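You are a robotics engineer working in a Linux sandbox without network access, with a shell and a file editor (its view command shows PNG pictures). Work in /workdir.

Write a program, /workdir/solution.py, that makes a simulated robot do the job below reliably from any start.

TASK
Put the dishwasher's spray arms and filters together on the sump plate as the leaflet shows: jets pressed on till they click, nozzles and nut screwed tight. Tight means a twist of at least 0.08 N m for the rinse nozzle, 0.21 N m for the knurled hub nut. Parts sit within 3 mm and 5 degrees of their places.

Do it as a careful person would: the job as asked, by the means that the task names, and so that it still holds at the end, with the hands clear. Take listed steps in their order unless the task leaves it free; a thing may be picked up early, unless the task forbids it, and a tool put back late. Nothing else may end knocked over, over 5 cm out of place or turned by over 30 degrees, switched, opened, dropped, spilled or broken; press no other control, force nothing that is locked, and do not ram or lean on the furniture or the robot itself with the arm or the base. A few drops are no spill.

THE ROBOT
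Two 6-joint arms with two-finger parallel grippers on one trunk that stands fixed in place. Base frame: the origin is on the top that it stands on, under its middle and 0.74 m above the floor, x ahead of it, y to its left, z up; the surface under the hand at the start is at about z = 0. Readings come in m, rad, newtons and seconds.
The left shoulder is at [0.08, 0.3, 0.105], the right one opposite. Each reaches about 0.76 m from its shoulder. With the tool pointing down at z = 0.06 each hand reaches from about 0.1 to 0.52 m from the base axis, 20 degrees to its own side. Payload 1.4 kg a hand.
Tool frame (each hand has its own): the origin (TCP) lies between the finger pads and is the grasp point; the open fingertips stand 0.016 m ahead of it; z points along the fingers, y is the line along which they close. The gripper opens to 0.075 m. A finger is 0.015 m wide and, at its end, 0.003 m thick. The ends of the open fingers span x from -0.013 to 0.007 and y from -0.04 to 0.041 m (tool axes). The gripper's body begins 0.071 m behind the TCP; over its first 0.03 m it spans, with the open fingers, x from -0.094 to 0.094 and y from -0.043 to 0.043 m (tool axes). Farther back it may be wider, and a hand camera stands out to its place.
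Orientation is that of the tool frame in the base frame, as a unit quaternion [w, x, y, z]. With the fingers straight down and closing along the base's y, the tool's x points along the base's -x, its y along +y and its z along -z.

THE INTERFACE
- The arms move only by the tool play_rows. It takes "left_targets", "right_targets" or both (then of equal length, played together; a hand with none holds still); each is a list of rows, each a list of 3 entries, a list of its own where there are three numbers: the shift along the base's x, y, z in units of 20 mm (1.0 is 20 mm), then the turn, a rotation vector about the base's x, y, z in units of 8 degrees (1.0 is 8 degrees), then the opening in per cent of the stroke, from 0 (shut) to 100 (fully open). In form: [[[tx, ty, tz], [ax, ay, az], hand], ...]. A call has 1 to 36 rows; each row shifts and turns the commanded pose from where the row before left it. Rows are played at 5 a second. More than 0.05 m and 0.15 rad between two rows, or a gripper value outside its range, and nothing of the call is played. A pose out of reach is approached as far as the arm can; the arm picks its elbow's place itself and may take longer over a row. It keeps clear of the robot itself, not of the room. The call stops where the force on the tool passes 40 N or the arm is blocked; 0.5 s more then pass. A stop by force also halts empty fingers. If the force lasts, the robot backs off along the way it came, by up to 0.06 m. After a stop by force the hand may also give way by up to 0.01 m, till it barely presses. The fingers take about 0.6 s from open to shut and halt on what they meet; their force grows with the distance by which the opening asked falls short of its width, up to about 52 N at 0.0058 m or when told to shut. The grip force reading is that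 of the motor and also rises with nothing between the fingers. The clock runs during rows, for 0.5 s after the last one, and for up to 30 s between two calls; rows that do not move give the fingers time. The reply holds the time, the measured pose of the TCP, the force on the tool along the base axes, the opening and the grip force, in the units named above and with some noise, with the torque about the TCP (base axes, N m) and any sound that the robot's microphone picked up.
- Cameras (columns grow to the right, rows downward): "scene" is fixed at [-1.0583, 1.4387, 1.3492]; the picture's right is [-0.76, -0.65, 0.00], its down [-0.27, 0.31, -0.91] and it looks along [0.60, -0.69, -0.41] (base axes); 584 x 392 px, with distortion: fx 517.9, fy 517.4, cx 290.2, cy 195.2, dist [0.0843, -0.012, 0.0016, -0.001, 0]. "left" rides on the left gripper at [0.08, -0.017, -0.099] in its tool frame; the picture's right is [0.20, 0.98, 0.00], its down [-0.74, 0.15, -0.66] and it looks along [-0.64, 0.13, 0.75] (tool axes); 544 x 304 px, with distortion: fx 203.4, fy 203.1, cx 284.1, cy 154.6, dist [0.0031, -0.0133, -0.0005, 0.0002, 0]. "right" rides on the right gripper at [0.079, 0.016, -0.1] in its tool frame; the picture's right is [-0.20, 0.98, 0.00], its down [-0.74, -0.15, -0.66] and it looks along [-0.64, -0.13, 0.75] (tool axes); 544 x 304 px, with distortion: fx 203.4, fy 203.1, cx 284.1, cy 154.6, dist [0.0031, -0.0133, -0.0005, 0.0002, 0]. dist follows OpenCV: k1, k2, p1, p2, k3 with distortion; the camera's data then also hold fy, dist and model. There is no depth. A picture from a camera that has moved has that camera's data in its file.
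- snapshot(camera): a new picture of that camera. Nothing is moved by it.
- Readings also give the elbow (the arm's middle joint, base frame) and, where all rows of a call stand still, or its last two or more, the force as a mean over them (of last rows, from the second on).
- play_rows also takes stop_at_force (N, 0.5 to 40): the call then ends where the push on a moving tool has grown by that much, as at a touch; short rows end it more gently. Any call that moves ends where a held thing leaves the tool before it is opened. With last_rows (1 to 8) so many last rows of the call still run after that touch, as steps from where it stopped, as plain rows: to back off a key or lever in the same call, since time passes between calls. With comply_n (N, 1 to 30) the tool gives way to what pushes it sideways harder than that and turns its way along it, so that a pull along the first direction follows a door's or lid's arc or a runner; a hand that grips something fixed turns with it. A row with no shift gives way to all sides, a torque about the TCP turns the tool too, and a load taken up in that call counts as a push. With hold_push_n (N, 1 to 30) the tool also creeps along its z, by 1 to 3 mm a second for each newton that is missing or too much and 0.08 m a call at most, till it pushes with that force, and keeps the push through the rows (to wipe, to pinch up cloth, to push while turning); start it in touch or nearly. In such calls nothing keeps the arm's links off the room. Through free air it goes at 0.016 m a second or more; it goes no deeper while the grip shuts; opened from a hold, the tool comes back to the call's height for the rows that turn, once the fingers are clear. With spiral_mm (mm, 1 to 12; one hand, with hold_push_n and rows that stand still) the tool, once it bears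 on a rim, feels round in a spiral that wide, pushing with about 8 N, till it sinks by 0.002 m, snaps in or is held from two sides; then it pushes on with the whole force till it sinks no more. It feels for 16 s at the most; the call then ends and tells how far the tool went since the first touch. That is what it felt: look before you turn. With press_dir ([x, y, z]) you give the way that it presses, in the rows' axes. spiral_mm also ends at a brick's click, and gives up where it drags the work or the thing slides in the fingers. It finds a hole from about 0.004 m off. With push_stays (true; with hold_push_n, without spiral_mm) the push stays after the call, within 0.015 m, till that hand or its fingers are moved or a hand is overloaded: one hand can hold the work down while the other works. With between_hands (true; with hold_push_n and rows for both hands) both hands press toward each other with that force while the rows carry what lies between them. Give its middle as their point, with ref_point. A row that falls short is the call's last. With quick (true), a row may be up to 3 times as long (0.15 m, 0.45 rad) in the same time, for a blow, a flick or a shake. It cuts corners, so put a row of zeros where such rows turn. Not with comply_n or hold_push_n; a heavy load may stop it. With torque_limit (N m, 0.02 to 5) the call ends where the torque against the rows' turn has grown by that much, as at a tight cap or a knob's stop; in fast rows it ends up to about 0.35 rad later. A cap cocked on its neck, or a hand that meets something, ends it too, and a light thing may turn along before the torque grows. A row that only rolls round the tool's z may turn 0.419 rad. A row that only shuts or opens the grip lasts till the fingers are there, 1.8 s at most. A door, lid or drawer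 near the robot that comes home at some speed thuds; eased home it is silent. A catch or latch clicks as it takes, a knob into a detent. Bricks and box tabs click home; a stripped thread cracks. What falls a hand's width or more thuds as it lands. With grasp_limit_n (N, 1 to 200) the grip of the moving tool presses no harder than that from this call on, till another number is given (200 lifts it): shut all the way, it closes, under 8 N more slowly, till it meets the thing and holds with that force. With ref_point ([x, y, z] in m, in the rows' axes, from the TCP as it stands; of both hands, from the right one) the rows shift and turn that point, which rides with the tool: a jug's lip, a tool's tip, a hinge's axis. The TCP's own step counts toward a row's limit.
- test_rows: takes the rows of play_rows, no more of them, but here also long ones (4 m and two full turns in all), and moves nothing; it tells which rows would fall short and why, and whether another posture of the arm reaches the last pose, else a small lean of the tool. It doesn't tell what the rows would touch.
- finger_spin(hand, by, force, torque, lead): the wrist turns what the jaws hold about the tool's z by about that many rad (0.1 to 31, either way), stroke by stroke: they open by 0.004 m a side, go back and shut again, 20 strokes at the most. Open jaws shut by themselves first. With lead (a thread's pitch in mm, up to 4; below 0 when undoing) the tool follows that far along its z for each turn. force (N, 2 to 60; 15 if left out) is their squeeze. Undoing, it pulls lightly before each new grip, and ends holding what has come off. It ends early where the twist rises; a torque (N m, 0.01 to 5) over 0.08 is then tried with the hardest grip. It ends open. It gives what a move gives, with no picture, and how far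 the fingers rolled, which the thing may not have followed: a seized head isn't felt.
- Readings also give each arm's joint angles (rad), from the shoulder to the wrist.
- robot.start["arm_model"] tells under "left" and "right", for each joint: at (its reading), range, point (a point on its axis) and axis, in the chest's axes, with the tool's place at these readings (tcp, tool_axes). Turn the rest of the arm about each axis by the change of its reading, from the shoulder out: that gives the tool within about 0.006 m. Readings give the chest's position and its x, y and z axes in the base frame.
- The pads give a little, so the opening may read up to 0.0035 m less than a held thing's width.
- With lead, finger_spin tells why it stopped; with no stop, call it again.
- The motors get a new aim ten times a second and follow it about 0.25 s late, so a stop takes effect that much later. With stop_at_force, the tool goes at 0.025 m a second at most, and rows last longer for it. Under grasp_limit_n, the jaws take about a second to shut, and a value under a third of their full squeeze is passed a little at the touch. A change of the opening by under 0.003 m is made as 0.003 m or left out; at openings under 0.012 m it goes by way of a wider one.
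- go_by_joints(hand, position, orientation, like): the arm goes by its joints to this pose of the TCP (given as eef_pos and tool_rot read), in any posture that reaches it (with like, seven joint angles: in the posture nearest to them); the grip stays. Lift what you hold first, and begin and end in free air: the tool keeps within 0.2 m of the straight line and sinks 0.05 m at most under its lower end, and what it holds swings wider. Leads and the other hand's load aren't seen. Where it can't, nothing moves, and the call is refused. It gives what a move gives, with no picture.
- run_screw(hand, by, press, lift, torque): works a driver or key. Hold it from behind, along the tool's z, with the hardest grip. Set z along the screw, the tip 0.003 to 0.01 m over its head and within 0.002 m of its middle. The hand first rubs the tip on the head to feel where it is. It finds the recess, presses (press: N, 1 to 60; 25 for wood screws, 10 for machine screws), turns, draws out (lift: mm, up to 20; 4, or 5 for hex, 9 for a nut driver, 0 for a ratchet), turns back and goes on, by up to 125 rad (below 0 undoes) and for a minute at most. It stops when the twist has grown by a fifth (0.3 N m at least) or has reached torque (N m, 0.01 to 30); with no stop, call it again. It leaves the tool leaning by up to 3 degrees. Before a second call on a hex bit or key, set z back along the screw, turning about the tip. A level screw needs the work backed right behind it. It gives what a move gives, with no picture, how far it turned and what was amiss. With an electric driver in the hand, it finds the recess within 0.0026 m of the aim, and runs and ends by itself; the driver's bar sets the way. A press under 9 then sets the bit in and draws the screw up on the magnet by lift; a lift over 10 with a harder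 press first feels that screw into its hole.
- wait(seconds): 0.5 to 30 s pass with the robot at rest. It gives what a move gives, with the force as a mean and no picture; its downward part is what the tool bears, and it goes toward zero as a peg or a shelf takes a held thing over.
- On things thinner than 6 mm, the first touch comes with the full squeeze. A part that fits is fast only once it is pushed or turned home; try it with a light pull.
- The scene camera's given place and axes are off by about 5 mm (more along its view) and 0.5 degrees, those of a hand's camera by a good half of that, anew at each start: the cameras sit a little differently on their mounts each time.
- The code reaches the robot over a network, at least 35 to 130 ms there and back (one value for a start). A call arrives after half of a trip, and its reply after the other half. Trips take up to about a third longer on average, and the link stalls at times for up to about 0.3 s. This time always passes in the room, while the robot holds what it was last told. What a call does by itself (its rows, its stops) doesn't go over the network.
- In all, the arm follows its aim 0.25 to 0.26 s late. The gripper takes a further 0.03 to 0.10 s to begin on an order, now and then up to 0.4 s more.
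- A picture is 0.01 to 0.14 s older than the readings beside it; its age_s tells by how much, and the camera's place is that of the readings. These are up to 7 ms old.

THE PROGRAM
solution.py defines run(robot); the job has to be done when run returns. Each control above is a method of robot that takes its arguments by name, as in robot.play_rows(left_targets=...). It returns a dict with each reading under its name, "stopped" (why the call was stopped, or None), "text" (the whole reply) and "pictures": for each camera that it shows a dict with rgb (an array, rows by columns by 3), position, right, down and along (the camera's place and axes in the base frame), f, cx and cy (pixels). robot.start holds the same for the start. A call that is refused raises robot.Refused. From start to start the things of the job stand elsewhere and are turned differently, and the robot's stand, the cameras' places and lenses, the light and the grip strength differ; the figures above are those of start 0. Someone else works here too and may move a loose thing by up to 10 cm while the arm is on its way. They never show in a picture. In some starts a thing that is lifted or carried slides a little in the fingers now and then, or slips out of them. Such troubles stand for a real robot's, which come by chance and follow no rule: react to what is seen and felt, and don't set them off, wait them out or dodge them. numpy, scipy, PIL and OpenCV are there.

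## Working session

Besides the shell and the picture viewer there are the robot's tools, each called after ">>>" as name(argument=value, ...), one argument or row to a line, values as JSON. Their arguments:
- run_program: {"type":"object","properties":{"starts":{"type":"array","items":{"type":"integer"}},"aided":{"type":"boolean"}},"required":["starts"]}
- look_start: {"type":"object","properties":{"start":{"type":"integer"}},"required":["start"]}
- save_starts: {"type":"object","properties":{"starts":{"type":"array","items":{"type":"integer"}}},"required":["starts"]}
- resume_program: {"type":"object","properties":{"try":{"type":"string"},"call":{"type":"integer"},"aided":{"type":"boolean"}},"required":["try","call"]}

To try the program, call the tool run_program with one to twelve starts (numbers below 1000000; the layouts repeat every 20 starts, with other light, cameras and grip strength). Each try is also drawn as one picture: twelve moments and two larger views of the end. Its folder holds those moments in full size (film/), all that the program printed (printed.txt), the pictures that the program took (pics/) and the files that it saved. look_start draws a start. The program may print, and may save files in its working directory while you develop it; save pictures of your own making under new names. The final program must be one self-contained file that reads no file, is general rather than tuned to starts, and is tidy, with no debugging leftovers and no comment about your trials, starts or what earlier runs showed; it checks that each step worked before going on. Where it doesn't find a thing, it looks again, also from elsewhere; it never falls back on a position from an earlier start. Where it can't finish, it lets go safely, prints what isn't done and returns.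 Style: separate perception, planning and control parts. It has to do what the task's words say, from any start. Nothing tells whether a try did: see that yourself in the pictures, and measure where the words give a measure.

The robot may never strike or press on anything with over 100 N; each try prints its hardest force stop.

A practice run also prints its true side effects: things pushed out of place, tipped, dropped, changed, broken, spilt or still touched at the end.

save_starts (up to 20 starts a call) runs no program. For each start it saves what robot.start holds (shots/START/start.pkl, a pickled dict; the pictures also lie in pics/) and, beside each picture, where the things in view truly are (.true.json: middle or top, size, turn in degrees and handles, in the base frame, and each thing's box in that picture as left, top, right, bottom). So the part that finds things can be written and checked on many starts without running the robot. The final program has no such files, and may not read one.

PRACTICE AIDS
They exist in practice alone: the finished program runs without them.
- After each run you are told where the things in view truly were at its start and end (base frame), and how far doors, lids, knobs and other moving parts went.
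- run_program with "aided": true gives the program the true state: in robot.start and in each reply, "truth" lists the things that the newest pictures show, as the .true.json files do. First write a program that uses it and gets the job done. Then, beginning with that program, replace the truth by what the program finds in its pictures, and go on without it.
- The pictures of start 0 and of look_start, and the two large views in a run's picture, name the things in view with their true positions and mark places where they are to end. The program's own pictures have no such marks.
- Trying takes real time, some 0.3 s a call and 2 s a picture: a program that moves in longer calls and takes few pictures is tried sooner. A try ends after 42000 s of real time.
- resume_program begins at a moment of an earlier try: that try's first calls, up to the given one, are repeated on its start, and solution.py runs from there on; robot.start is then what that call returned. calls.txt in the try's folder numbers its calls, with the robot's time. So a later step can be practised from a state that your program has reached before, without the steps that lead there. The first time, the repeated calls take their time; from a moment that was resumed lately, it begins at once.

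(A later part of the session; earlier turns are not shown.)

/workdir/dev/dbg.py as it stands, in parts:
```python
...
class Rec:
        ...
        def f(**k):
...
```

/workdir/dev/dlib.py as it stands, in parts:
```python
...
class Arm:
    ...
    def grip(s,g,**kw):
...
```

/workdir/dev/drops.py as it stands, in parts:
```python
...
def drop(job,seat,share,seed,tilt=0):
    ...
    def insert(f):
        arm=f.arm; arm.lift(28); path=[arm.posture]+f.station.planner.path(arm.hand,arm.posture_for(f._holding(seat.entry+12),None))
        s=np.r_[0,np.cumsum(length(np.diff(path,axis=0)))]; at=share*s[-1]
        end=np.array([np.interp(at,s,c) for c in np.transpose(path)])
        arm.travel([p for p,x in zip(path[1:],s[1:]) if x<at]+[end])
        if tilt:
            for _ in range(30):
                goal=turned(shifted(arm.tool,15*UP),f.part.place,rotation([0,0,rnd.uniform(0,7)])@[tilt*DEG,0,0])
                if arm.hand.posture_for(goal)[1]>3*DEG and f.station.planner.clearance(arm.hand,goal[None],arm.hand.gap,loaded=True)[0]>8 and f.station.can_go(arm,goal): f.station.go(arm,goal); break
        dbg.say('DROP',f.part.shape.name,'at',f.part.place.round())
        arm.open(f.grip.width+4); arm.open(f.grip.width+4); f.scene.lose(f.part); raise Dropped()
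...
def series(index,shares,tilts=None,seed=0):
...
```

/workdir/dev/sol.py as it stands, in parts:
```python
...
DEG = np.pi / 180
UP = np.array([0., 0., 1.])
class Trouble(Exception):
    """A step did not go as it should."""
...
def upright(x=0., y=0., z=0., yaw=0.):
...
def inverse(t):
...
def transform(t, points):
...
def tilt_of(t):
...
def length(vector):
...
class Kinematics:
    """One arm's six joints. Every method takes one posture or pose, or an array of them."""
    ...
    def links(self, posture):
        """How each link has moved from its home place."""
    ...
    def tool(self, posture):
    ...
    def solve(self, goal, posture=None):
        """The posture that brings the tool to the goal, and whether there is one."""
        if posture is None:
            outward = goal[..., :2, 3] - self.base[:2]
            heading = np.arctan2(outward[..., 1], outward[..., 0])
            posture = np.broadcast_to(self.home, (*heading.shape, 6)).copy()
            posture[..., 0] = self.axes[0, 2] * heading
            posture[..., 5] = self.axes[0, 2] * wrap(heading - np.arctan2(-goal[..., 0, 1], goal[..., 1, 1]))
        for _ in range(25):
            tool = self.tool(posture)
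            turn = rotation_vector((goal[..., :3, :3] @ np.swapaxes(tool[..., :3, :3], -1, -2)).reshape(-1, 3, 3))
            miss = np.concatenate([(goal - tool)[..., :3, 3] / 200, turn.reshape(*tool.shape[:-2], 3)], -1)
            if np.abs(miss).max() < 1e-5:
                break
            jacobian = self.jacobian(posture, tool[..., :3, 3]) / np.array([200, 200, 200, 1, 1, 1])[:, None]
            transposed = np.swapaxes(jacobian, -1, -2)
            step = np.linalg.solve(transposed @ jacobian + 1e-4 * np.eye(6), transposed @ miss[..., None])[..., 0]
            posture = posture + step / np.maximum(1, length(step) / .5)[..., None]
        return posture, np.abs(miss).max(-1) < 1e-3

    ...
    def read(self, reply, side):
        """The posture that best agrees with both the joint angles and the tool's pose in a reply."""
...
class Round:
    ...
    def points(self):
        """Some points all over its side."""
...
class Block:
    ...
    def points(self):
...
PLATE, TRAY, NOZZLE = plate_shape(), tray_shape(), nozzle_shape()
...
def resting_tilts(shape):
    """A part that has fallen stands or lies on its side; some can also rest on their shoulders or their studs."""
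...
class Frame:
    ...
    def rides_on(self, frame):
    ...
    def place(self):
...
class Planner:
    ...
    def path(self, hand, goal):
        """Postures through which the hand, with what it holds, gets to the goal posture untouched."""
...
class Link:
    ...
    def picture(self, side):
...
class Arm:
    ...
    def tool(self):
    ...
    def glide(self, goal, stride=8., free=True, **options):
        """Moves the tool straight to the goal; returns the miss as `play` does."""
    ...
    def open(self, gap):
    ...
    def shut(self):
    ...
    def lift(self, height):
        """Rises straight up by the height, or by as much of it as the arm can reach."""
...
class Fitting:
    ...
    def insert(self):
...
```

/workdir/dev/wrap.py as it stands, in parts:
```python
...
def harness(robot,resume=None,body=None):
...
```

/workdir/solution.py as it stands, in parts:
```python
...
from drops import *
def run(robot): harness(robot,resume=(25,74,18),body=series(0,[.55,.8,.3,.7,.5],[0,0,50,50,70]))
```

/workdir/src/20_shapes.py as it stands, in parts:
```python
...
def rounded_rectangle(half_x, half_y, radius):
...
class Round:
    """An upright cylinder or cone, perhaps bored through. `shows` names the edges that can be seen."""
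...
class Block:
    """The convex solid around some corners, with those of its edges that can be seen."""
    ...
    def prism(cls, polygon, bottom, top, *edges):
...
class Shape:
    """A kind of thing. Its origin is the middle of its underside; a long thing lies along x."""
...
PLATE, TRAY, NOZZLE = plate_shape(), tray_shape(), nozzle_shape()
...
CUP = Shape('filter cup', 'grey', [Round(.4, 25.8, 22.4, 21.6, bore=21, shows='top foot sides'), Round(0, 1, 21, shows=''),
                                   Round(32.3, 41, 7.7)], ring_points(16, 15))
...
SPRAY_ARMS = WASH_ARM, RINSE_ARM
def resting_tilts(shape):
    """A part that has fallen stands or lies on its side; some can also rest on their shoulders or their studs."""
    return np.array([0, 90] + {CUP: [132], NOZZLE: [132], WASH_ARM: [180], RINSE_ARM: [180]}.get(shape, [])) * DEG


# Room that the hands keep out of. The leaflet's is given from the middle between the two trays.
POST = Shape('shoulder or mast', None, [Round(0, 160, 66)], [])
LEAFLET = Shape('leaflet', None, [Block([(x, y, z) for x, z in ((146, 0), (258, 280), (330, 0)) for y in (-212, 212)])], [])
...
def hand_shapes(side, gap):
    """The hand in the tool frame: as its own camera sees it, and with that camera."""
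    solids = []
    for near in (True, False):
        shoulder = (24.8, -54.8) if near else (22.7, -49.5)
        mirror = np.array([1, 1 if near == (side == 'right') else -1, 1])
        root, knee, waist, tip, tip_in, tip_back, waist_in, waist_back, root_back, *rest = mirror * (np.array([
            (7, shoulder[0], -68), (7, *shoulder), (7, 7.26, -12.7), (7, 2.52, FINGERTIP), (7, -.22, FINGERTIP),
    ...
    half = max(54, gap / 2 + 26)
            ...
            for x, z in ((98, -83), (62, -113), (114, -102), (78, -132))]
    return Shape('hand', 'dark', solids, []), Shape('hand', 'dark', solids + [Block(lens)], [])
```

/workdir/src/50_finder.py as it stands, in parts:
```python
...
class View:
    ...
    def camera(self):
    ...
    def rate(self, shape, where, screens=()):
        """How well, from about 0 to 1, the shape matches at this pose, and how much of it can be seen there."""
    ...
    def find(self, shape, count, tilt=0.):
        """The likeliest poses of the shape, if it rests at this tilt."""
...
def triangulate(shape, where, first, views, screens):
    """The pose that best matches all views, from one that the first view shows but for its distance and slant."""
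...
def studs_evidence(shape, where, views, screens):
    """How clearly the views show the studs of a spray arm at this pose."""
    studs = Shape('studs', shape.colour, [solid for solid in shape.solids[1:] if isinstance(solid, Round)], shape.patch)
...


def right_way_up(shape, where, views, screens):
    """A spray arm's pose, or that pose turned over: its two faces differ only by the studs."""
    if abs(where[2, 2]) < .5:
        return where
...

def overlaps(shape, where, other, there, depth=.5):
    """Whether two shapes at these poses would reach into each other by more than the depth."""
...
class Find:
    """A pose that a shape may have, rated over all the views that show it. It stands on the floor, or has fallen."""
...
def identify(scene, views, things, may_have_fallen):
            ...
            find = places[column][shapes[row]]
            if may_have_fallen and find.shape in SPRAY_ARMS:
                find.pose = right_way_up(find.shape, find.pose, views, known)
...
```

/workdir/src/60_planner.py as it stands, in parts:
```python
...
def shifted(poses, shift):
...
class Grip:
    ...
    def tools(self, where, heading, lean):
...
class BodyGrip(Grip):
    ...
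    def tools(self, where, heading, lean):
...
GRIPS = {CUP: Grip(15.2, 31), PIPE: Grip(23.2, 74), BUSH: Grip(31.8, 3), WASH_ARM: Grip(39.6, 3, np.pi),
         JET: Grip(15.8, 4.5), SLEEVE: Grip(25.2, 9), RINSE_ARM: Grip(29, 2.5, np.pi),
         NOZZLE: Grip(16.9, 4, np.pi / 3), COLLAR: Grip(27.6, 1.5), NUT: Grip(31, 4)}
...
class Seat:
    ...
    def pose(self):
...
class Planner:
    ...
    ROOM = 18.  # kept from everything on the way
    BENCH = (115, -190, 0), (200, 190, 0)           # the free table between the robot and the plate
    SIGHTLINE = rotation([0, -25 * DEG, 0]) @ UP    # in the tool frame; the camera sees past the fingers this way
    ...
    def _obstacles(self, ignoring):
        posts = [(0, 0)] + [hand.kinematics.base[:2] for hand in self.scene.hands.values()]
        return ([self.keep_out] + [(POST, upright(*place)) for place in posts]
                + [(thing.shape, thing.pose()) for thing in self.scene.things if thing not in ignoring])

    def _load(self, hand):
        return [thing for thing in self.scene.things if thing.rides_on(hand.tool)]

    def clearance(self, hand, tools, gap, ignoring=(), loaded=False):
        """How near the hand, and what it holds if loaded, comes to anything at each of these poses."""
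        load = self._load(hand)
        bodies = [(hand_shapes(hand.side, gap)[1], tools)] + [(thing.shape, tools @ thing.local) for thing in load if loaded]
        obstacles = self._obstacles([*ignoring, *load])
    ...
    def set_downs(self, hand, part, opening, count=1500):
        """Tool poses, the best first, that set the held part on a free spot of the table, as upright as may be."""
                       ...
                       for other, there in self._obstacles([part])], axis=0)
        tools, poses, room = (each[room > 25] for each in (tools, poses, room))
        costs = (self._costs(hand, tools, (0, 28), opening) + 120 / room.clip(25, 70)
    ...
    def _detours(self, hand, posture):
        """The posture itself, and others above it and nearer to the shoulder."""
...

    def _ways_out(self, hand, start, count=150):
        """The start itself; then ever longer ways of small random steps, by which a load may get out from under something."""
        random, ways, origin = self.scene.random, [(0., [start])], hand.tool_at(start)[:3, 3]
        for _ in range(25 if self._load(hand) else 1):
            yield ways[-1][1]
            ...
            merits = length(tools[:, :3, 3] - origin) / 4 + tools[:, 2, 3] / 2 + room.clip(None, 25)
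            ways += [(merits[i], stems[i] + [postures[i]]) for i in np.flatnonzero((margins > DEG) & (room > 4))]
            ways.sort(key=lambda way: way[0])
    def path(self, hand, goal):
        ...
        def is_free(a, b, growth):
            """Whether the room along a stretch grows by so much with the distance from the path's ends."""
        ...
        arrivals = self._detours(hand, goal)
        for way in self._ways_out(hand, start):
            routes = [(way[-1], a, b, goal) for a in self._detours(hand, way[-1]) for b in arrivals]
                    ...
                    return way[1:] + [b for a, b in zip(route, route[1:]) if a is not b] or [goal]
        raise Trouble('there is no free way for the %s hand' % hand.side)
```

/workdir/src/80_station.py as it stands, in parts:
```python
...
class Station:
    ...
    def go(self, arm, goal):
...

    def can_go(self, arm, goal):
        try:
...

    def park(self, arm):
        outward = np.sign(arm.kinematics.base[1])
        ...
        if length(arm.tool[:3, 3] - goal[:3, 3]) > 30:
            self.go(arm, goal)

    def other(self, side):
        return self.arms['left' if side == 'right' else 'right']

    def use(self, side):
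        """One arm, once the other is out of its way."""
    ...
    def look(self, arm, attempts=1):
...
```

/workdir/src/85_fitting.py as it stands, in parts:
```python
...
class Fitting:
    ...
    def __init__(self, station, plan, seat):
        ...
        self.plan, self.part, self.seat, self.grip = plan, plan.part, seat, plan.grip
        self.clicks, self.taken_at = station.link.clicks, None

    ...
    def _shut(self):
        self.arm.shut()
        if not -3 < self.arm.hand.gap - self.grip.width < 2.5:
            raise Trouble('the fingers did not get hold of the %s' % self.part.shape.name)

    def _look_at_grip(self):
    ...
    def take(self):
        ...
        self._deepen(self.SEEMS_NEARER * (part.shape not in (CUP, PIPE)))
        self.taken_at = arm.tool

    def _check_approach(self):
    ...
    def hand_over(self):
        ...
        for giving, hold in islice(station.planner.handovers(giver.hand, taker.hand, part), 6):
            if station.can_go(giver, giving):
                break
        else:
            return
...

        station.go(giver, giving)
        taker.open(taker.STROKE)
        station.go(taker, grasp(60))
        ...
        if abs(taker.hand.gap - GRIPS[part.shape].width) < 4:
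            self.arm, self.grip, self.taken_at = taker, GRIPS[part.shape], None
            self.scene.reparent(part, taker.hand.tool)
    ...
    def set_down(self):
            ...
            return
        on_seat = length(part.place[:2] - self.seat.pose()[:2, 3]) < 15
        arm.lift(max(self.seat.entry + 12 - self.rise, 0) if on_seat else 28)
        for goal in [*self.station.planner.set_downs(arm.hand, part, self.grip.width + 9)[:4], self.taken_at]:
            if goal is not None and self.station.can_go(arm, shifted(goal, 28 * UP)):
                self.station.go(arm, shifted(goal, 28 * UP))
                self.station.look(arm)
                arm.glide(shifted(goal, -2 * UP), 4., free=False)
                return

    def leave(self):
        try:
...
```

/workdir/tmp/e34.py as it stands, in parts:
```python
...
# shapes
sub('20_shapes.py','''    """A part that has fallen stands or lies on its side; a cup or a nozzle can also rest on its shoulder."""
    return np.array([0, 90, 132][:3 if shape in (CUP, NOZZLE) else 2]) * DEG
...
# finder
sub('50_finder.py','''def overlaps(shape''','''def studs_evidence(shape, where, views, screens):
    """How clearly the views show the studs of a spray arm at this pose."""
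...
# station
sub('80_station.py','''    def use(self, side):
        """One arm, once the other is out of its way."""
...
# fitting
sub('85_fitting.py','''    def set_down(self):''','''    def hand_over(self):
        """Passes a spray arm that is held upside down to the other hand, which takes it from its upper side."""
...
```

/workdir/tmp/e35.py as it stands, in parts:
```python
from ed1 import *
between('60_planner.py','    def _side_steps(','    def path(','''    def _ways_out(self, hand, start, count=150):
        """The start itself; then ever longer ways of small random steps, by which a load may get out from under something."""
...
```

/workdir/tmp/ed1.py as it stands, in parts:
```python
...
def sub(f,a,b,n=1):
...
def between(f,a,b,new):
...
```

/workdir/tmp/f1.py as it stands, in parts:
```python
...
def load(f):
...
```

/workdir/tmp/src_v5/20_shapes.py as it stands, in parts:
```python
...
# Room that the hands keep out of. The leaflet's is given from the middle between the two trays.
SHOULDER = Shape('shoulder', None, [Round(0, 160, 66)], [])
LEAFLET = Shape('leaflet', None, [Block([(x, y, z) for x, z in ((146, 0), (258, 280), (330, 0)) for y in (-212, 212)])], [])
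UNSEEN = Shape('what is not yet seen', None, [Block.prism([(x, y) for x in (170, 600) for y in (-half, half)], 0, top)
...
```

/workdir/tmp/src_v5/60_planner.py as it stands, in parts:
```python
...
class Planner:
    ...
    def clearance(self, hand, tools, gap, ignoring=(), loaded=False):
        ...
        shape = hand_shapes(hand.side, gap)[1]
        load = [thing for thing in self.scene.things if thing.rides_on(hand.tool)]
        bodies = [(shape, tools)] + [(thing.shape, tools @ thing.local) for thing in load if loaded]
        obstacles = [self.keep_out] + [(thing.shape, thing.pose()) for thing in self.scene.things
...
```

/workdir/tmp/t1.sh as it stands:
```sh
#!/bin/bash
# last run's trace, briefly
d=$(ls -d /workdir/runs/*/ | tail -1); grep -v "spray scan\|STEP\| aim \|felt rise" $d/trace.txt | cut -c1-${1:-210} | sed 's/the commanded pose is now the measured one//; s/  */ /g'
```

```bash
cd /workdir && tmp/t1.sh
```

```text
[75 196s] plan left cost 4.2 lean 5 take 12 fit -1 swing 0 from [448. 347. 4.]
[83 206s] took ['0.49/0.99', '0.47/0.97', 'grip'] gap 14.7 fit 0.52 in hand [ 3.89 -0.06 46.32]
[85 210s] DROP filter cup at [399. 161. 46.]
[99 230s] identify 4 views: cup(382,163) middle [382. 157. 26.] tilt 18 rating 0.34F (true [382. 155.] z[-4. 57.] yaw -43.0 tilt 19)
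[99 230s] plan left cost 4.2 lean 10 take -36 fit -1 swing 0 from [382. 163. 7.]
[108 267s] took ['0.55/0.97', '0.49/0.98', 'grip'] gap 15.0 fit 0.53 in hand [ 7.57 0.14 46.18]
[110 272s] DROP filter cup at [302. 56. 67.]
[124 295s] identify 4 views: cup(295,47) middle [304. 56. 23.] tilt 146 rating 0.45F (true [296. 47.] z[ 2. 71.] yaw -18.0 tilt 32)
[125 323s] plan right cost 4.3 lean 5 take -1 fit 60 swing 0 from [ 449. -333. 4.]
[135 335s] took ['0.47/1.00', '0.40/0.98', 'grip'] gap 15.0 fit 0.43 in hand [ 5.57 -0.27 44.07]
[138 342s] DROP filter cup at [ 449. -219. 75.]
[152 364s] identify 4 views: cup(482,-281) middle [ 483. -261. 25.] tilt 90 rating 0.30F (true [ 479. -265.] z[ 1. 52.] yaw -180.0 tilt 90)
[153 393s] plan left cost 18.9 lean -40 take 45 fit 0 swing 0 from [295. 46. 42.]
[170 412s] took ['0.62/1.00', '0.67/1.00', 'grip', 'grip'] gap 44.2 fit 0.31 in hand [13. -0.15 6.7 ]
[175 424s] set down at [179. 36. 16.] tilt 54 lean 128 (true [178. 25.] z[-12. 58.] yaw 166.0 tilt 106)
[187 445s] identify 4 views: cup(172,0) middle [174. 20. 21.] tilt 90 rating 0.38F (true [172. 19.] z[-5. 51.] yaw 173.0 tilt 90)
[187 445s] TROUBLE in fill : no hand can bring a filter cup to its seat
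[188 477s] plan right cost 11.0 lean 20 take -90 fit 0 swing 0 from [ 484. -283. 27.]
[197 489s] took ['0.43/0.98', '0.48/0.97', 'grip'] gap 44.2 fit 0.49 in hand [-14.4 0.02 13.99]
[200 506s] robot: ["right hand out of reach, approached as far as the arm can: row 34 (row 34: the arm would meet the robot's body; short by 0.005 m and 0.122 rad)"]
[201 507s] robot: ["right hand out of reach, approached as far as the arm can: row 1 (row 1: the arm would meet the robot's body; short by 0.005 m and 0.122 rad)"]
[201 507s] TROUBLE in go : the right arm did not get to its goal
[203 509s] robot: ['heard: thud']
[213 530s] identify 4 views: cup(190,-27) middle [211. -30. 21.] tilt 93 rating 0.22F (true [208. -33.] z[-6. 50.] yaw 82.0 tilt 91)
[214 562s] plan left cost 6.8 lean 40 take -96 fit 0 swing 0 from [171. 1. 22.]
[222 573s] took ['0.59/1.00', '0.61/1.00', 'grip'] gap 43.3 fit 0.50 in hand [-11.7 0.06 18.12]
[225 606s] robot: ["left hand out of reach, approached as far as the arm can: row 24 (row 24: the arm would meet the robot's body; short by 0.012 m and 0.07 rad)"]
[227 607s] robot: ["left hand out of reach, approached as far as the arm can: row 1 (row 1: the arm would meet the robot's body; short by 0.009 m and 0.052 rad)"]
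[227 607s] set down at [123. 156. 50.] tilt 8 lean 136 (true [125. 155.] z[47. 98.] yaw 105.0 tilt 8)
[231 612s] TROUBLE in go : there is no free way for the left hand
[231 612s] TROUBLE in go : there is no free way for the left hand
[231 612s] TROUBLE in go : there is no free way for the left hand
[231 612s] TROUBLE in go : there is no free way for the left hand
[231 612s] TROUBLE in go : there is no free way for the left hand
[231 612s] TROUBLE in go : there is no free way for the left hand
[231 612s] identify 0 views: filter cup MISSING (true [102. 161.] z[ 0. 42.] yaw 105.0 tilt 0)
[232 614s] TROUBLE in go : there is no free way for the left hand
[232 614s] TROUBLE in go : there is no free way for the left hand
[232 614s] TROUBLE in go : there is no free way for the left hand
[232 614s] TROUBLE in go : there is no free way for the left hand
[232 614s] TROUBLE in go : there is no free way for the left hand
[232 614s] TROUBLE in go : there is no free way for the left hand
[232 614s] TROUBLE in go : there is no free way for the left hand
[232 614s] TROUBLE in go : there is no free way for the left hand
[232 614s] TROUBLE in go : there is no free way for the left hand
[232 614s] TROUBLE in go : there is no free way for the left hand
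[232 614s] TROUBLE in go : there is no free way for the left hand
[232 614s] TROUBLE in go : there is no free way for the left hand
[232 614s] TROUBLE in go : there is no free way for the left hand
[232 614s] TROUBLE in go : there is no free way for the left hand
[232 614s] TROUBLE in go : there is no free way for the left hand
[232 614s] TROUBLE in go : there is no free way for the left hand
[232 614s] TROUBLE in go : there is no free way for the left hand
[232 614s] TROUBLE in go : there is no free way for the left hand
[232 614s] TROUBLE in go : there is no free way for the left hand
[232 614s] TROUBLE in go : there is no free way for the left hand
[232 614s] TROUBLE in go : there is no free way for the left hand
[232 614s] TROUBLE in go : there is no free way for the left hand
[232 614s] TROUBLE in go : there is no free way for the left hand
[232 614s] TROUBLE in go : there is no free way for the left hand
[232 614s] TROUBLE in go : there is no free way for the left hand
[232 614s] TROUBLE in go : there is no free way for the left hand
[232 614s] TROUBLE in go : there is no free way for the left hand
[232 614s] identify 0 views: filter cup MISSING (true [102. 161.] z[ 0. 42.] yaw 105.0 tilt 0)
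[232 614s] TROUBLE in go : there is no free way for the left hand
[232 614s] STOP there is no free way for the left hand
[232 614s] END cpu 173
```

```bash
cd /workdir/tmp && python3 - <<'E'
import sys; sys.path.insert(0,'/workdir/dev')
from dbg import *
log=pickle.load(open('/workdir/runs/030_start18/log.pkl','rb'))
st=pickle.load(open('/workdir/runs/024_start9/log.pkl','rb'))[0][2]; K={h:Kinematics(st,h) for h in ('left','right')}
k=K['left']; print(transform(inverse(k.home_tool),k.points)); print(k.points)
for c,side in ((200,'right'),(201,'right'),(225,'left'),(227,'left'),(231,'left')):
    r=log[c-74][2]; k=K[side]; q=k.read(r,side); L=k.links(q)
    P=(L[:,:3,:3]@k.points[...,None])[...,0]+L[:,:3,3]
    T=k.tool(q); print(c,(q/DEG).round(),'joints',P[2:].round().tolist(),'tcp',T[:3,3].round(),'z',T[:3,2],'x',T[:3,0],'cam',transform(T,[80,0,-100]).round())
E
grep -h "robot's body\|would meet" ../runs/0[12]*/trace.txt | wc -l
```

```text
[[ 338.06    4.73   59.99]
 [ 318.44    4.29   18.91]
 [ 207.54    2.04 -220.71]
 [ -43.99   -0.39 -240.32]
 [ -83.47   -0.34 -166.28]
 [ -44.     -0.02 -131.01]]
[[ 60.1 299.9  64.1]
 [ 80.1 299.7 105. ]
 [193.2 298.8 343.6]
 [444.9 296.7 360.9]
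 [483.7 296.4 286.5]
 [443.9 296.5 251.6]]
200 [103.  -8. 118.  84. 132. -21.] joints [[63.0, -315.0, 367.0], [9.0, -70.0, 339.0], [4.0, -50.0, 258.0], [37.0, -88.0, 242.0]] tcp [ 147. -125.  167.] z [ 0.69 -0.02 -0.72] x [ 0.45 -0.77  0.45] cam [ 114. -184.  276.]
201 [103.  -8. 118.  84. 132. -21.] joints [[63.0, -315.0, 367.0], [9.0, -70.0, 339.0], [4.0, -49.0, 258.0], [37.0, -88.0, 242.0]] tcp [ 147. -125.  167.] z [ 0.69 -0.02 -0.72] x [ 0.45 -0.77  0.45] cam [ 114. -184.  276.]
225 [122.  -7. 142.  71. 126. -49.] joints [[66.0, 309.0, 367.0], [-46.0, 127.0, 234.0], [-47.0, 125.0, 150.0], [-5.0, 155.0, 142.0]] tcp [117. 157.  77.] z [ 0.69  0.01 -0.73] x [0.73 0.01 0.69] cam [107. 157. 205.]
227 [122.  -7. 142.  71. 126. -49.] joints [[66.0, 309.0, 367.0], [-47.0, 127.0, 234.0], [-48.0, 125.0, 150.0], [-5.0, 155.0, 142.0]] tcp [117. 156.  77.] z [ 0.69  0.01 -0.73] x [0.73 0.01 0.69] cam [106. 157. 205.]
231 [121. -10. 138.  80. 127. -49.] joints [[73.0, 321.0, 365.0], [-47.0, 124.0, 261.0], [-47.0, 124.0, 177.0], [-4.0, 154.0, 171.0]] tcp [121. 155. 110.] z [ 0.71  0.   -0.7 ] x [0.7  0.   0.71] cam [106. 154. 238.]
1
```

View /workdir/runs/030_start18/film.png

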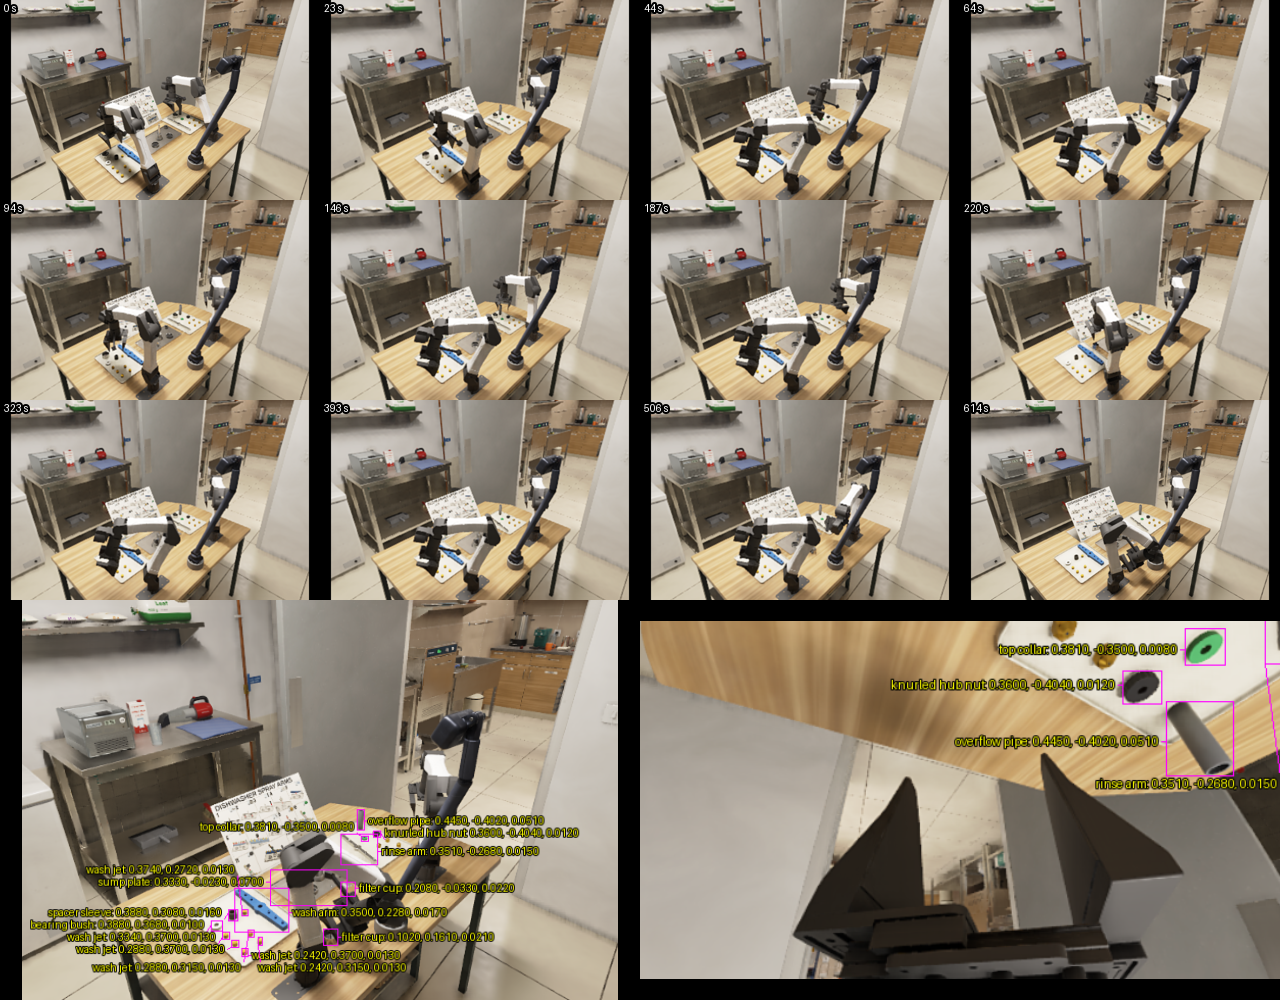

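```bash
cd /workdir/tmp && cat > e36.py <<'E'
from ed1 import *
sub('20_shapes.py','''    """A part that has fallen stands or lies on its side; some can also rest on their shoulders or their studs."""
    return np.array([0, 90] + {CUP: [132], NOZZLE''','''    """A part that has fallen stands or lies on its side; some can also rest on a rim, their shoulders or their studs."""
    return np.array([0, 90] + {CUP: [30, 132], NOZZLE''')
sub('20_shapes.py',"POST = Shape('shoulder or mast', None, [Round(0, 160, 66)], [])","""SHOULDER = Shape('shoulder', None, [Round(0, 160, 66)], [])
TRUNK = Shape('trunk', None, [Round(0, 600, 50), Block.prism([(x, y) for x in (-200, 15) for y in (-170, 170)], 0, 600)], [])""")
sub('20_shapes.py',"as its own camera sees it, and with that camera.","as its own camera sees it, and with that camera and the wrist.")
sub('20_shapes.py',"""    return Shape('hand', 'dark', solids, []), Shape('hand', 'dark', solids + [Block(lens)], [])""",
"""    wrist = Block.prism(rounded_rectangle(45, 45, 26)[np.arange(16) % 4 % 3 == 0] - [44, 0], -260, -130)
    return Shape('hand', 'dark', solids, []), Shape('hand', 'dark', solids + [Block(lens), wrist], [])""")
sub('20_shapes.py',"rounded_rectangle(45, 45, 26)[np.arange(16) % 4 % 3 == 0] - [44, 0]","[(x - 44, y) for x in (-42, 42) for y in (-42, 42)]")
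sub('60_planner.py','''        posts = [(0, 0)] + [hand.kinematics.base[:2] for hand in self.scene.hands.values()]
        return ([self.keep_out] + [(POST, upright(*place)) for place in posts]
''','''        return ([self.keep_out, (TRUNK, np.eye(4))]
                + [(SHOULDER, upright(*hand.kinematics.base[:2])) for hand in self.scene.hands.values()]
''')
sub('60_planner.py','''    def _load(self, hand):
        return [thing for thing in self.scene.things if thing.rides_on(hand.tool)]

''','')
sub('60_planner.py',"        load = self._load(hand)\n","        load = [thing for thing in self.scene.things if thing.rides_on(hand.tool)]\n")
sub('60_planner.py','''start, count=150):
        """The start itself; then ever longer ways of small random steps, by which a load may get out from under something."""''',
'''start, least_room, count=150):
        """The start itself; then ever longer ways of small random steps, by which to get out of a tight place."""''')
sub('60_planner.py',"range(25 if self._load(hand) else 1)","range(25)")
sub('60_planner.py',"(room > 4))]","(room > least_room))]")
between('60_planner.py','        for way in self._ways_out(hand, start):',"        raise Trouble('there is no free way",'''        for way in self._ways_out(hand, start, min(end_room[0] - 1, 4)):
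            departures = self._detours(hand, way[-1])
            routes = [(way[-1], a, b, goal) for a in departures for b in arrivals]
            routes.sort(key=lambda route: length(np.diff(route, axis=0)).sum())
            for growth, route in product((.15, .06, .02), routes):
                if all(is_free(route[i], route[i + 1], growth) for i in (2, 0, 1)):
                    return way[1:] + [b for a, b in zip(route, route[1:]) if a is not b] or [goal]
            if sum(is_free(way[-1], a, .02) for a in departures) > 6:
                break
''')
between('85_fitting.py','        arm.shut()\n        if arm.hand.gap < self.grip.width - 4:\n            return\n        on_seat','    def leave(','''        on_seat = length(part.place[:2] - self.seat.pose()[:2, 3]) < 15
        arm.shut()
        arm.lift(max(self.seat.entry + 12 - self.rise, 0) if on_seat else 28)
        for goal in [*self.station.planner.set_downs(arm.hand, part, self.grip.width + 9)[:4], *self.ways_back]:
            if arm.hand.gap > self.grip.width - 4 and self.station.tries_to_go(arm, shifted(goal, 28 * UP)):
                self.station.look(arm)
                arm.glide(shifted(goal, -2 * UP), 4., free=False)
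                return

''')
sub('85_fitting.py',"self.clicks, self.taken_at = station.link.clicks, None","self.clicks, self.ways_back = station.link.clicks, []")
sub('85_fitting.py',"        self.taken_at = arm.tool\n","        self.ways_back = [arm.tool]\n")
sub('85_fitting.py',"self.taken_at = taker, GRIPS[part.shape], None","self.ways_back = taker, GRIPS[part.shape], []")
sub('85_fitting.py','''            if station.can_go(giver, giving):
                break
''','''            if giver.hand.gap > self.grip.width - 4 and station.tries_to_go(giver, giving):
                break
''')
sub('85_fitting.py',"        station.go(giver, giving)\n","")
between('80_station.py','    def can_go(','    def park(','''    def tries_to_go(self, arm, goal):
        """Goes to the goal if it can, and returns whether it got there."""
        try:
            self.go(arm, goal)
        except Trouble:
            return False
        return True

''')
sub('80_station.py','''            try:
                self.go(arm, goal)
            except Trouble:
                continue
            yield self.link.picture(arm.side)
''','''            if self.tries_to_go(arm, goal):
                yield self.link.picture(arm.side)
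''')
E
python3 e36.py && cd .. && python3 build.py && sed -i 's/and f.station.can_go(arm,goal): f.station.go(arm,goal); break/and f.station.tries_to_go(arm,goal): break/' dev/drops.py && sed -i 's/^d=\(.*\)| cut/d=\1| uniq -f2 | cut/' tmp/t1.sh && cat tmp/t1.sh && sed -i 's/\[.55,.8,.3,.7,.5\],\[0,0,50,50,70\]/[.8,.7,.5,.6],[0,60,70,70]/' solution.py
```

```text
#!/bin/bash
# last run's trace, briefly
d=$(ls -d /workdir/runs/*/ | tail -1); grep -v "spray scan\|STEP\| aim \|felt rise" $d/trace.txt | uniq -f2 | cut -c1-${1:-210} | sed 's/the commanded pose is now the measured one//; s/  */ /g'
```

>>> resume_program(
  try="025_start18",
  call=74,
  aided=true,
)

```text
start 18: the program ran to its end; ended at 734 s after 200 calls; force stops 0; side effects: none; picture: runs/031_start18/film.png
truly, at the start (base frame, m): sump plate middle [0.333, -0.023, 0.07], turned -91.0 degrees; filter cup middle [0.45, 0.345, 0.025], turned -90.0 degrees; filter cup middle [0.445, -0.335, 0.025], turned -90.0 degrees; overflow pipe middle [0.445, -0.402, 0.051], turned -90.0 degrees; bearing bush middle [0.388, 0.368, 0.01], turned -90.0 degrees; wash arm middle [0.35, 0.228, 0.017], turned 0.0 degrees; spacer sleeve middle [0.388, 0.308, 0.016], turned -90.0 degrees; rinse arm middle [0.35, -0.265, 0.015], turned 0.0 degrees; top collar middle [0.381, -0.35, 0.008], turned -177.0 degrees; knurled hub nut middle [0.36, -0.404, 0.012], turned -90.0 degrees; wash jet middle [0.242, 0.37, 0.013], turned -90.0 degrees; wash jet middle [0.242, 0.315, 0.013], turned -90.0 degrees; wash jet middle [0.288, 0.37, 0.013], turned -90.0 degrees; wash jet middle [0.288, 0.315, 0.013], turned -90.0 degrees; wash jet middle [0.334, 0.37, 0.013], turned -90.0 degrees; wash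 jet middle [0.374, 0.272, 0.013], turned -179.0 degrees
truly, at the end (base frame, m): sump plate middle [0.333, -0.023, 0.07], turned -91.0 degrees; filter cup middle [0.298, 0.05, 0.029], turned -121.0 degrees; filter cup middle [0.401, -0.055, 0.03], turned 16.0 degrees; overflow pipe middle [0.448, -0.402, 0.051], turned -90.0 degrees; bearing bush middle [0.388, 0.368, 0.01], turned -90.0 degrees; wash arm middle [0.35, 0.228, 0.017], turned 0.0 degrees; spacer sleeve middle [0.388, 0.308, 0.016], turned -90.0 degrees; rinse arm middle [0.354, -0.264, 0.015], turned 0.0 degrees; top collar middle [0.384, -0.35, 0.008], turned -177.0 degrees; knurled hub nut middle [0.363, -0.404, 0.012], turned -90.0 degrees; wash jet middle [0.242, 0.37, 0.013], turned -90.0 degrees; wash jet middle [0.242, 0.315, 0.013], turned -90.0 degrees; wash jet middle [0.288, 0.37, 0.013], turned -90.0 degrees; wash jet middle [0.288, 0.315, 0.013], turned -90.0 degrees; wash jet middle [0.334, 0.37, 0.013], turned -90.0 degrees; wash jet middle [0.374, 0.272, 0.013], turned -179.0 degrees
Trying again, because the filter cup is not where it was.
```

```bash
cd /workdir && tmp/t1.sh
```

```text
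[75 196s] plan left cost 4.2 lean 5 take 12 fit -1 swing 0 from [448. 347. 4.]
[86 209s] took ['0.50/0.99', '0.49/0.97', 'grip'] gap 14.7 fit 0.50 in hand [ 3.31 -0.07 45.79]
[88 214s] DROP filter cup at [337. 82. 48.]
[102 235s] identify 4 views: cup(332,89) middle [332. 89. 28.] tilt 0 rating 0.44 (true [330. 87.] z[ 8. 50.] yaw -93.0 tilt 0)
[102 235s] plan left cost 3.9 lean 5 take -46 fit -1 swing 0 from [332. 89. 7.]
[110 276s] took ['0.52/0.93', '0.55/0.92', 'grip'] gap 15.0 fit 0.47 in hand [ 4.63 0.08 44.78]
[113 284s] DROP filter cup at [311. 81. 37.]
[127 305s] identify 4 views: cup(315,99) middle [314. 92. 20.] tilt 157 rating 0.36F (true [315. 96.] z[ 4. 66.] yaw -71.0 tilt 22)
[128 340s] plan right cost 4.3 lean 5 take -1 fit 60 swing 0 from [ 449. -334. 4.]
[138 352s] took ['0.42/1.00', '0.42/0.97', 'grip'] gap 15.0 fit 0.46 in hand [ 6.22 -0.24 45. ]
[141 361s] DROP filter cup at [409. -72. 126.]
[142 362s] robot: ['heard: thud']
[155 382s] identify 4 views: cup(396,-32) middle [402. -52. 29.] tilt 90 rating 0.26F (true [401. -55.] z[ 5. 56.] yaw 16.0 tilt 90)
[155 382s] plan right cost 19.5 lean 40 take 74 fit 0 swing 0 from [316. 101. 39.]
[165 429s] took ['0.27/0.63', '0.25/0.63', 'grip'] gap 44.4 fit 0.27 in hand [-14.32 -0.1 -0.11]
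[170 443s] robot: ['the right forearm leant on something, up to 20 N']
[170 443s] set down at [150. -94. 69.] tilt 37 lean 101 (true [147. -92.] z[ 39. 112.] yaw -108.0 tilt 141)
[171 444s] robot: ['the right forearm leant on something, up to 19 N']
[182 466s] identify 4 views: cup(121,-32) middle [121. -33. 20.] tilt 0 rating 0.37 (true [120. -32.] z[ 0. 42.] yaw 152.0 tilt 0)
[182 466s] plan right cost 3.9 lean 5 take 86 fit 59 swing 0 from [121. -33. 0.]
[185 504s] TROUBLE in _check_part : the filter cup is not where it was
[197 523s] identify 4 views: cup(175,-63) middle [175. -64. 20.] tilt 0 rating 0.34 (true [171. -64.] z[ 0. 42.] yaw 152.0 tilt 0)
[198 558s] plan left cost 4.1 lean 5 take -68 fit -0 swing 0 from [175. -64. 0.]
[207 571s] took ['0.54/1.00', '0.49/0.96', 'grip'] gap 14.7 fit 0.44 in hand [ 3.76 -0.08 43.77]
[210 581s] DROP filter cup at [281. 39. 59.]
[224 602s] identify 4 views: cup(291,51) middle [304. 50. 36.] tilt 36 rating 0.38F (true [301. 49.] z[ 2. 73.] yaw -132.0 tilt 35)
[224 602s] plan left cost 3.7 lean 0 take -7 fit 0 swing 0 from [291. 52. 20.]
[233 644s] took ['0.50/0.99', '0.50/1.00', 'grip'] gap 43.8 fit 0.47 in hand [11.58 -0.74 19.84]
[238 653s] robot: ["left hand out of reach, approached as far as the arm can: row 7 (row 7: the arm would meet the robot's body; short by 0.004 m and 0.0 rad)"]
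[238 653s] set down at [141. 77. 2.] tilt 3 lean 148 (true [141. 73.] z[ 0. 44.] yaw 165.0 tilt 3)
[250 674s] identify 4 views: cup(143,71) middle [143. 71. 20.] tilt 0 rating 0.44 (true [142. 72.] z[ 0. 42.] yaw 165.0 tilt 0)
[250 674s] plan left cost 3.8 lean 10 take -74 fit -0 swing 0 from [143. 71. 0.]
[258 714s] took ['0.51/1.00', '0.51/0.98', 'grip'] gap 14.7 fit 0.37 in hand [ 6.88 -0.13 44.21]
[274 734s] placed [-0.13 0.18 0.15 -0.71 -0.06 74.62] fit 0.56/0.84 on 0.41/0.76 support [-0.05 -0.03 -0.34] (true [298. 50.] z[ 8. 50.] yaw -121.0 tilt 0) 
[274 734s] END cpu 268
```

```bash
cd /workdir/tmp && cat > e37.py <<'E'
from ed1 import *
sub('50_finder.py','"""How clearly the views show the studs of a spray arm at this pose."""','"""How clearly the views show the studs of a spray arm, or the knob of a cup, at this pose."""')
sub('50_finder.py','''"""A spray arm's pose, or that pose turned over: its two faces differ only by the studs."""
    if abs(where[2, 2]) < .5:''','''"""The pose, or that pose turned over: the two faces of a spray arm or a cup differ only by the studs."""
    if shape not in (*SPRAY_ARMS, CUP) or abs(where[2, 2]) < .5:''')
sub('50_finder.py',"if may_have_fallen and find.shape in SPRAY_ARMS:","if may_have_fallen:")
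sub('20_shapes.py',"for x in (-200, 15)","for x in (-200, 35)")
sub('20_shapes.py',"[Round(0, 600, 50), Block","[Round(0, 600, 55), Block")
sub('60_planner.py',"each[room > 25] for each in (tools, poses, room))","each[(room > 25) & (tools[:, 2, 2] < -.5)] for each in (tools, poses, room))")
sub('60_planner.py',"BENCH = (115,","BENCH = (130,")
E
python3 e37.py && cd .. && python3 build.py && cat > solution.py <<'E'
import sys; sys.path.insert(0,'/workdir/dev')
from drops import *
def run(robot): harness(robot,resume=(25,120,18),body=series(2,[.3,.7,.5,.6],[0,0,30,30]))
E
```

```text
(no output)
```

>>> resume_program(
  try="025_start18",
  call=120,
  aided=true,
)

```text
start 18: the program ran to its end; ended at 586 s after 152 calls; force stops 0; side effects: none; picture: runs/032_start18/film.png
truly, at the start (base frame, m): sump plate middle [0.333, -0.023, 0.07], turned -91.0 degrees; filter cup middle [0.45, 0.345, 0.025], turned -90.0 degrees; filter cup middle [0.445, -0.335, 0.025], turned -90.0 degrees; overflow pipe middle [0.445, -0.402, 0.051], turned -90.0 degrees; bearing bush middle [0.388, 0.368, 0.01], turned -90.0 degrees; wash arm middle [0.35, 0.228, 0.017], turned 0.0 degrees; spacer sleeve middle [0.388, 0.308, 0.016], turned -90.0 degrees; rinse arm middle [0.35, -0.265, 0.015], turned 0.0 degrees; top collar middle [0.381, -0.35, 0.008], turned -177.0 degrees; knurled hub nut middle [0.36, -0.404, 0.012], turned -90.0 degrees; wash jet middle [0.242, 0.37, 0.013], turned -90.0 degrees; wash jet middle [0.242, 0.315, 0.013], turned -90.0 degrees; wash jet middle [0.288, 0.37, 0.013], turned -90.0 degrees; wash jet middle [0.288, 0.315, 0.013], turned -90.0 degrees; wash jet middle [0.334, 0.37, 0.013], turned -90.0 degrees; wash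 jet middle [0.374, 0.272, 0.013], turned -179.0 degrees
truly, at the end (base frame, m): sump plate middle [0.333, -0.023, 0.07], turned -91.0 degrees; filter cup middle [0.296, -0.095, 0.029], turned -89.0 degrees; overflow pipe middle [0.447, -0.199, 0.021], turned -142.0 degrees; wash arm middle [0.35, 0.228, 0.017], turned 0.0 degrees; spacer sleeve middle [0.388, 0.308, 0.016], turned -90.0 degrees; rinse arm middle [0.35, -0.265, 0.015], turned 0.0 degrees; top collar middle [0.381, -0.35, 0.008], turned -177.0 degrees; knurled hub nut middle [0.36, -0.404, 0.012], turned -90.0 degrees; wash jet middle [0.242, 0.37, 0.013], turned -90.0 degrees; wash jet middle [0.242, 0.315, 0.013], turned -90.0 degrees; wash jet middle [0.288, 0.37, 0.013], turned -90.0 degrees; wash jet middle [0.288, 0.315, 0.013], turned -90.0 degrees; wash jet middle [0.374, 0.272, 0.013], turned -179.0 degrees; rinse nozzle middle [0.245, -0.342, 0.013], turned -90.0 degrees; rinse nozzle middle [0.245, -0.402, 0.013], turned -90.0 degrees; rinse nozzle middle [0.3, -0.342, 0.013], turned -90.0 degrees
dev stop: not to be found: overflow pipe
```

```bash
cd /workdir && tmp/t1.sh
```

```text
[120 259s] plan right cost 4.2 lean 10 take -10 fit 29 swing 0 from [ 449. -401. 4.]
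[128 269s] took ['0.45/1.00', '0.46/1.00', 'grip'] gap 22.7 fit 0.36 in hand [15.87 -0.24 85.18]
[130 272s] DROP overflow pipe at [ 451. -305. 43.]
[144 295s] identify 4 views: pip(450,-304) middle [ 451. -304. 50.] tilt 0 rating 0.42 (true [ 447. -307.] z[ 4. 97.] yaw -76.0 tilt 0)
[144 295s] plan right cost 4.1 lean 10 take -2 fit 29 swing 0 from [ 451. -304. 4.]
[153 312s] took ['0.42/1.00', '0.41/1.00', 'grip'] gap 22.2 fit 0.34 in hand [13.82 -0.39 86.78]
[155 316s] DROP overflow pipe at [ 410. -179. 57.]
[169 336s] identify 4 views: overflow pipe MISSING (true [ 447. -199.] z[-3. 44.] yaw -142.0 tilt 78)
[176 355s] identify 3 views: overflow pipe MISSING (true [ 447. -199.] z[-3. 44.] yaw -142.0 tilt 78)
[202 418s] TROUBLE in go : there is no free way for the right hand
[204 423s] identify 3 views: overflow pipe MISSING (true [ 447. -199.] z[-3. 44.] yaw -142.0 tilt 78)
[272 586s] STOP not to be found: overflow pipe
[272 586s] END cpu 90
```

```bash
cd /workdir/tmp && python3 show.py 32 18 1.1 all 162r 165r 167r 169r && cat > f2.py <<'E'
from f1 import *
sc,views,things,T=load(glob.glob('/workdir/runs/%s/views_%s.pkl'%tuple(sys.argv[1:3]))[0]); S=things[0].shape
print([(t['centre'],t['yaw'],t['tilt']) for t in T[-1] if t['name']==S.name])
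known=[(x.shape,x.pose()) for x in sc.things if x.shape is not TRAY]
mid=lambda w:transform(w,S.height/2*UP).round()
for v in views:
  print('centre',v.centre,v.radius)
  for tilt in resting_tilts(S):
    ps=sorted(v.find(S,8,tilt),key=lambda w:-np.prod(v.rate(S,w,known)))
    for w in ps[:3]:
        x=triangulate(S,w,v,views,known); f=Find(S,x,views,known,True)
        print(' %.0f'%(tilt/DEG),mid(w),np.round(v.rate(S,w,known),2),'->',mid(x),'tilt %.0f low %.0f'%(tilt_of(x)/DEG,transform(x,S.points)[:,2].min()),[o[0].name for o in known if overlaps(S,x,*o,4)],'%.2f'%f.rating,np.round([u.rate(S,x,known) for u in views],2).tolist())
E
python3 f2.py 032_start18 169
```

```text
[([0.447, -0.199, 0.021], -142.0, 78)]
centre [ 409.75 -178.15    0.  ] 130
 0 [ 410. -259.   50.] [0.05 0.95] -> [ 382. -257.   70.] tilt 17 low 22 [] 0.03 [[0.06, 1.0], [0.02, 1.0], [0.01, 0.51], [0.04, 1.0]]
 0 [ 522. -239.   46.] [0.04 1.  ] -> [ 527. -241.   51.] tilt 22 low 4 [] 0.09 [[0.09, 0.98], [0.16, 0.84], [0.04, 0.99], [-0.01, 0.05]]
 0 [437. -97.  46.] [0.01 0.27] -> [481. -78.  17.] tilt 50 low -21 [] 0.01 [[0.01, 0.62], [-0.0, 1.0], [0.01, 1.0], [-0.0, 0.61]]
 90 [ 445. -198.   12.] [0.29 0.99] -> [ 448. -200.    7.] tilt 100 low -12 [] 0.18 [[0.29, 1.0], [0.18, 1.0], [0.29, 0.97], [0.09, 0.99]]
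 90 [ 446. -198.   12.] [0.28 0.99] -> [ 451. -205.    1.] tilt 71 low -25 [] 0.17 [[0.19, 1.0], [0.24, 1.0], [0.22, 1.0], [0.04, 0.97]]
 90 [ 439. -225.   16.] [0.26 0.94] -> [ 449. -218.    7.] tilt 89 low -6 ['rinse arm'] 0.17 [[0.15, 0.83], [0.22, 0.6], [0.2, 0.86], [-0.01, 0.85]]
centre [ 409.75 -178.15    0.  ] 130
 0 [309. -94.  53.] [0.1  0.79] -> [307. -98.  54.] tilt 6 low 7 [] 0.05 [[0.03, 0.81], [0.12, 0.82], [0.0, 0.15], [0.02, 0.57]]
 0 [ 515. -212.   46.] [0.03 0.35] -> [ 523. -207.   47.] tilt 24 low 1 [] 0.03 [[0.05, 0.99], [0.04, 0.3], [0.04, 0.86], [0.04, 0.91]]
 0 [401. -81.  53.] [0. 0.] -> [ 396. -103.   73.] tilt 24 low 26 [] 0.03 [[0.01, 0.35], [-0.01, 0.16], [-0.0, 0.86], [0.08, 0.91]]
 90 [ 446. -199.   12.] [0.26 1.  ] -> [ 448. -199.    9.] tilt 98 low -9 [] 0.18 [[0.3, 1.0], [0.14, 1.0], [0.28, 0.94], [0.1, 0.99]]
 90 [ 447. -223.   12.] [0.25 0.94] -> [ 447. -215.    9.] tilt 89 low -3 ['rinse arm'] 0.16 [[0.18, 0.9], [0.19, 0.68], [0.15, 0.92], [0.02, 0.91]]
 90 [ 452. -191.   12.] [0.18 1.  ] -> [ 450. -196.   19.] tilt 78 low -2 [] 0.16 [[0.27, 1.0], [0.24, 1.0], [0.19, 0.9], [0.07, 0.92]]
centre [ 409.75 -178.15    0.  ] 130
 0 [ 399. -154.   53.] [0.06 0.87] -> [ 394. -151.   49.] tilt 12 low 1 [] 0.04 [[0.03, 0.79], [0.02, 0.57], [0.11, 0.62], [0.04, 0.81]]
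 0 [ 493. -169.   46.] [0.02 0.38] -> [ 505. -165.   39.] tilt 41 low -3 [] 0.05 [[0.0, 1.0], [0.09, 1.0], [0.0, 0.0], [0.01, 1.0]]
 0 [ 528. -175.   46.] [-0.    0.04] -> [ 505. -167.   64.] tilt 27 low 18 [] 0.04 [[0.03, 1.0], [0.02, 1.0], [0.28, 0.17], [0.1, 1.0]]
 90 [ 444. -199.   12.] [0.24 0.94] -> [ 452. -203.    1.] tilt 103 low -20 [] 0.19 [[0.16, 1.0], [0.24, 1.0], [0.25, 1.0], [0.07, 0.98]]
 90 [ 444. -200.   12.] [0.21 0.97] -> [ 453. -205.   -1.] tilt 71 low -27 [] 0.17 [[0.17, 1.0], [0.21, 1.0], [0.22, 1.0], [0.03, 0.96]]
 90 [ 460. -218.   12.] [0.11 0.92] -> [ 448. -199.   22.] tilt 76 low 0 [] 0.14 [[0.15, 1.0], [0.21, 1.0], [0.14, 0.91], [0.04, 0.92]]
centre [ 409.75 -178.15    0.  ] 130
 0 [ 386. -127.   53.] [0.08 1.  ] -> [ 382. -124.   63.] tilt 6 low 16 [] 0.04 [[-0.0, 0.46], [-0.02, 0.18], [0.01, 0.83], [0.09, 1.0]]
 0 [ 389. -144.   53.] [0.07 0.93] -> [ 389. -152.   32.] tilt 23 low -15 [] 0.14 [[0.04, 0.51], [0.16, 0.31], [0.03, 0.69], [0.32, 1.0]]
 0 [ 435. -190.   46.] [0.05 0.9 ] -> [ 452. -210.    2.] tilt 63 low -29 [] 0.14 [[0.21, 1.0], [0.13, 0.99], [0.23, 0.98], [0.04, 0.97]]
 90 [ 418. -254.   16.] [0.27 0.96] -> [ 417. -260.   10.] tilt 87 low -4 ['rinse arm'] 0.08 [[0.1, 0.85], [0.02, 0.89], [0.09, 0.85], [0.16, 0.91]]
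 90 [ 400. -254.   16.] [0.26 0.98] -> [ 409. -260.   10.] tilt 98 low -7 ['rinse arm'] 0.09 [[0.09, 0.6], [0.04, 0.52], [0.08, 0.6], [0.09, 0.79]]
 90 [ 418. -254.   16.] [0.25 0.96] -> [ 422. -260.   10.] tilt 90 low -2 ['rinse arm'] 0.05 [[0.09, 0.82], [0.01, 0.86], [0.03, 0.66], [0.12, 0.73]]
```

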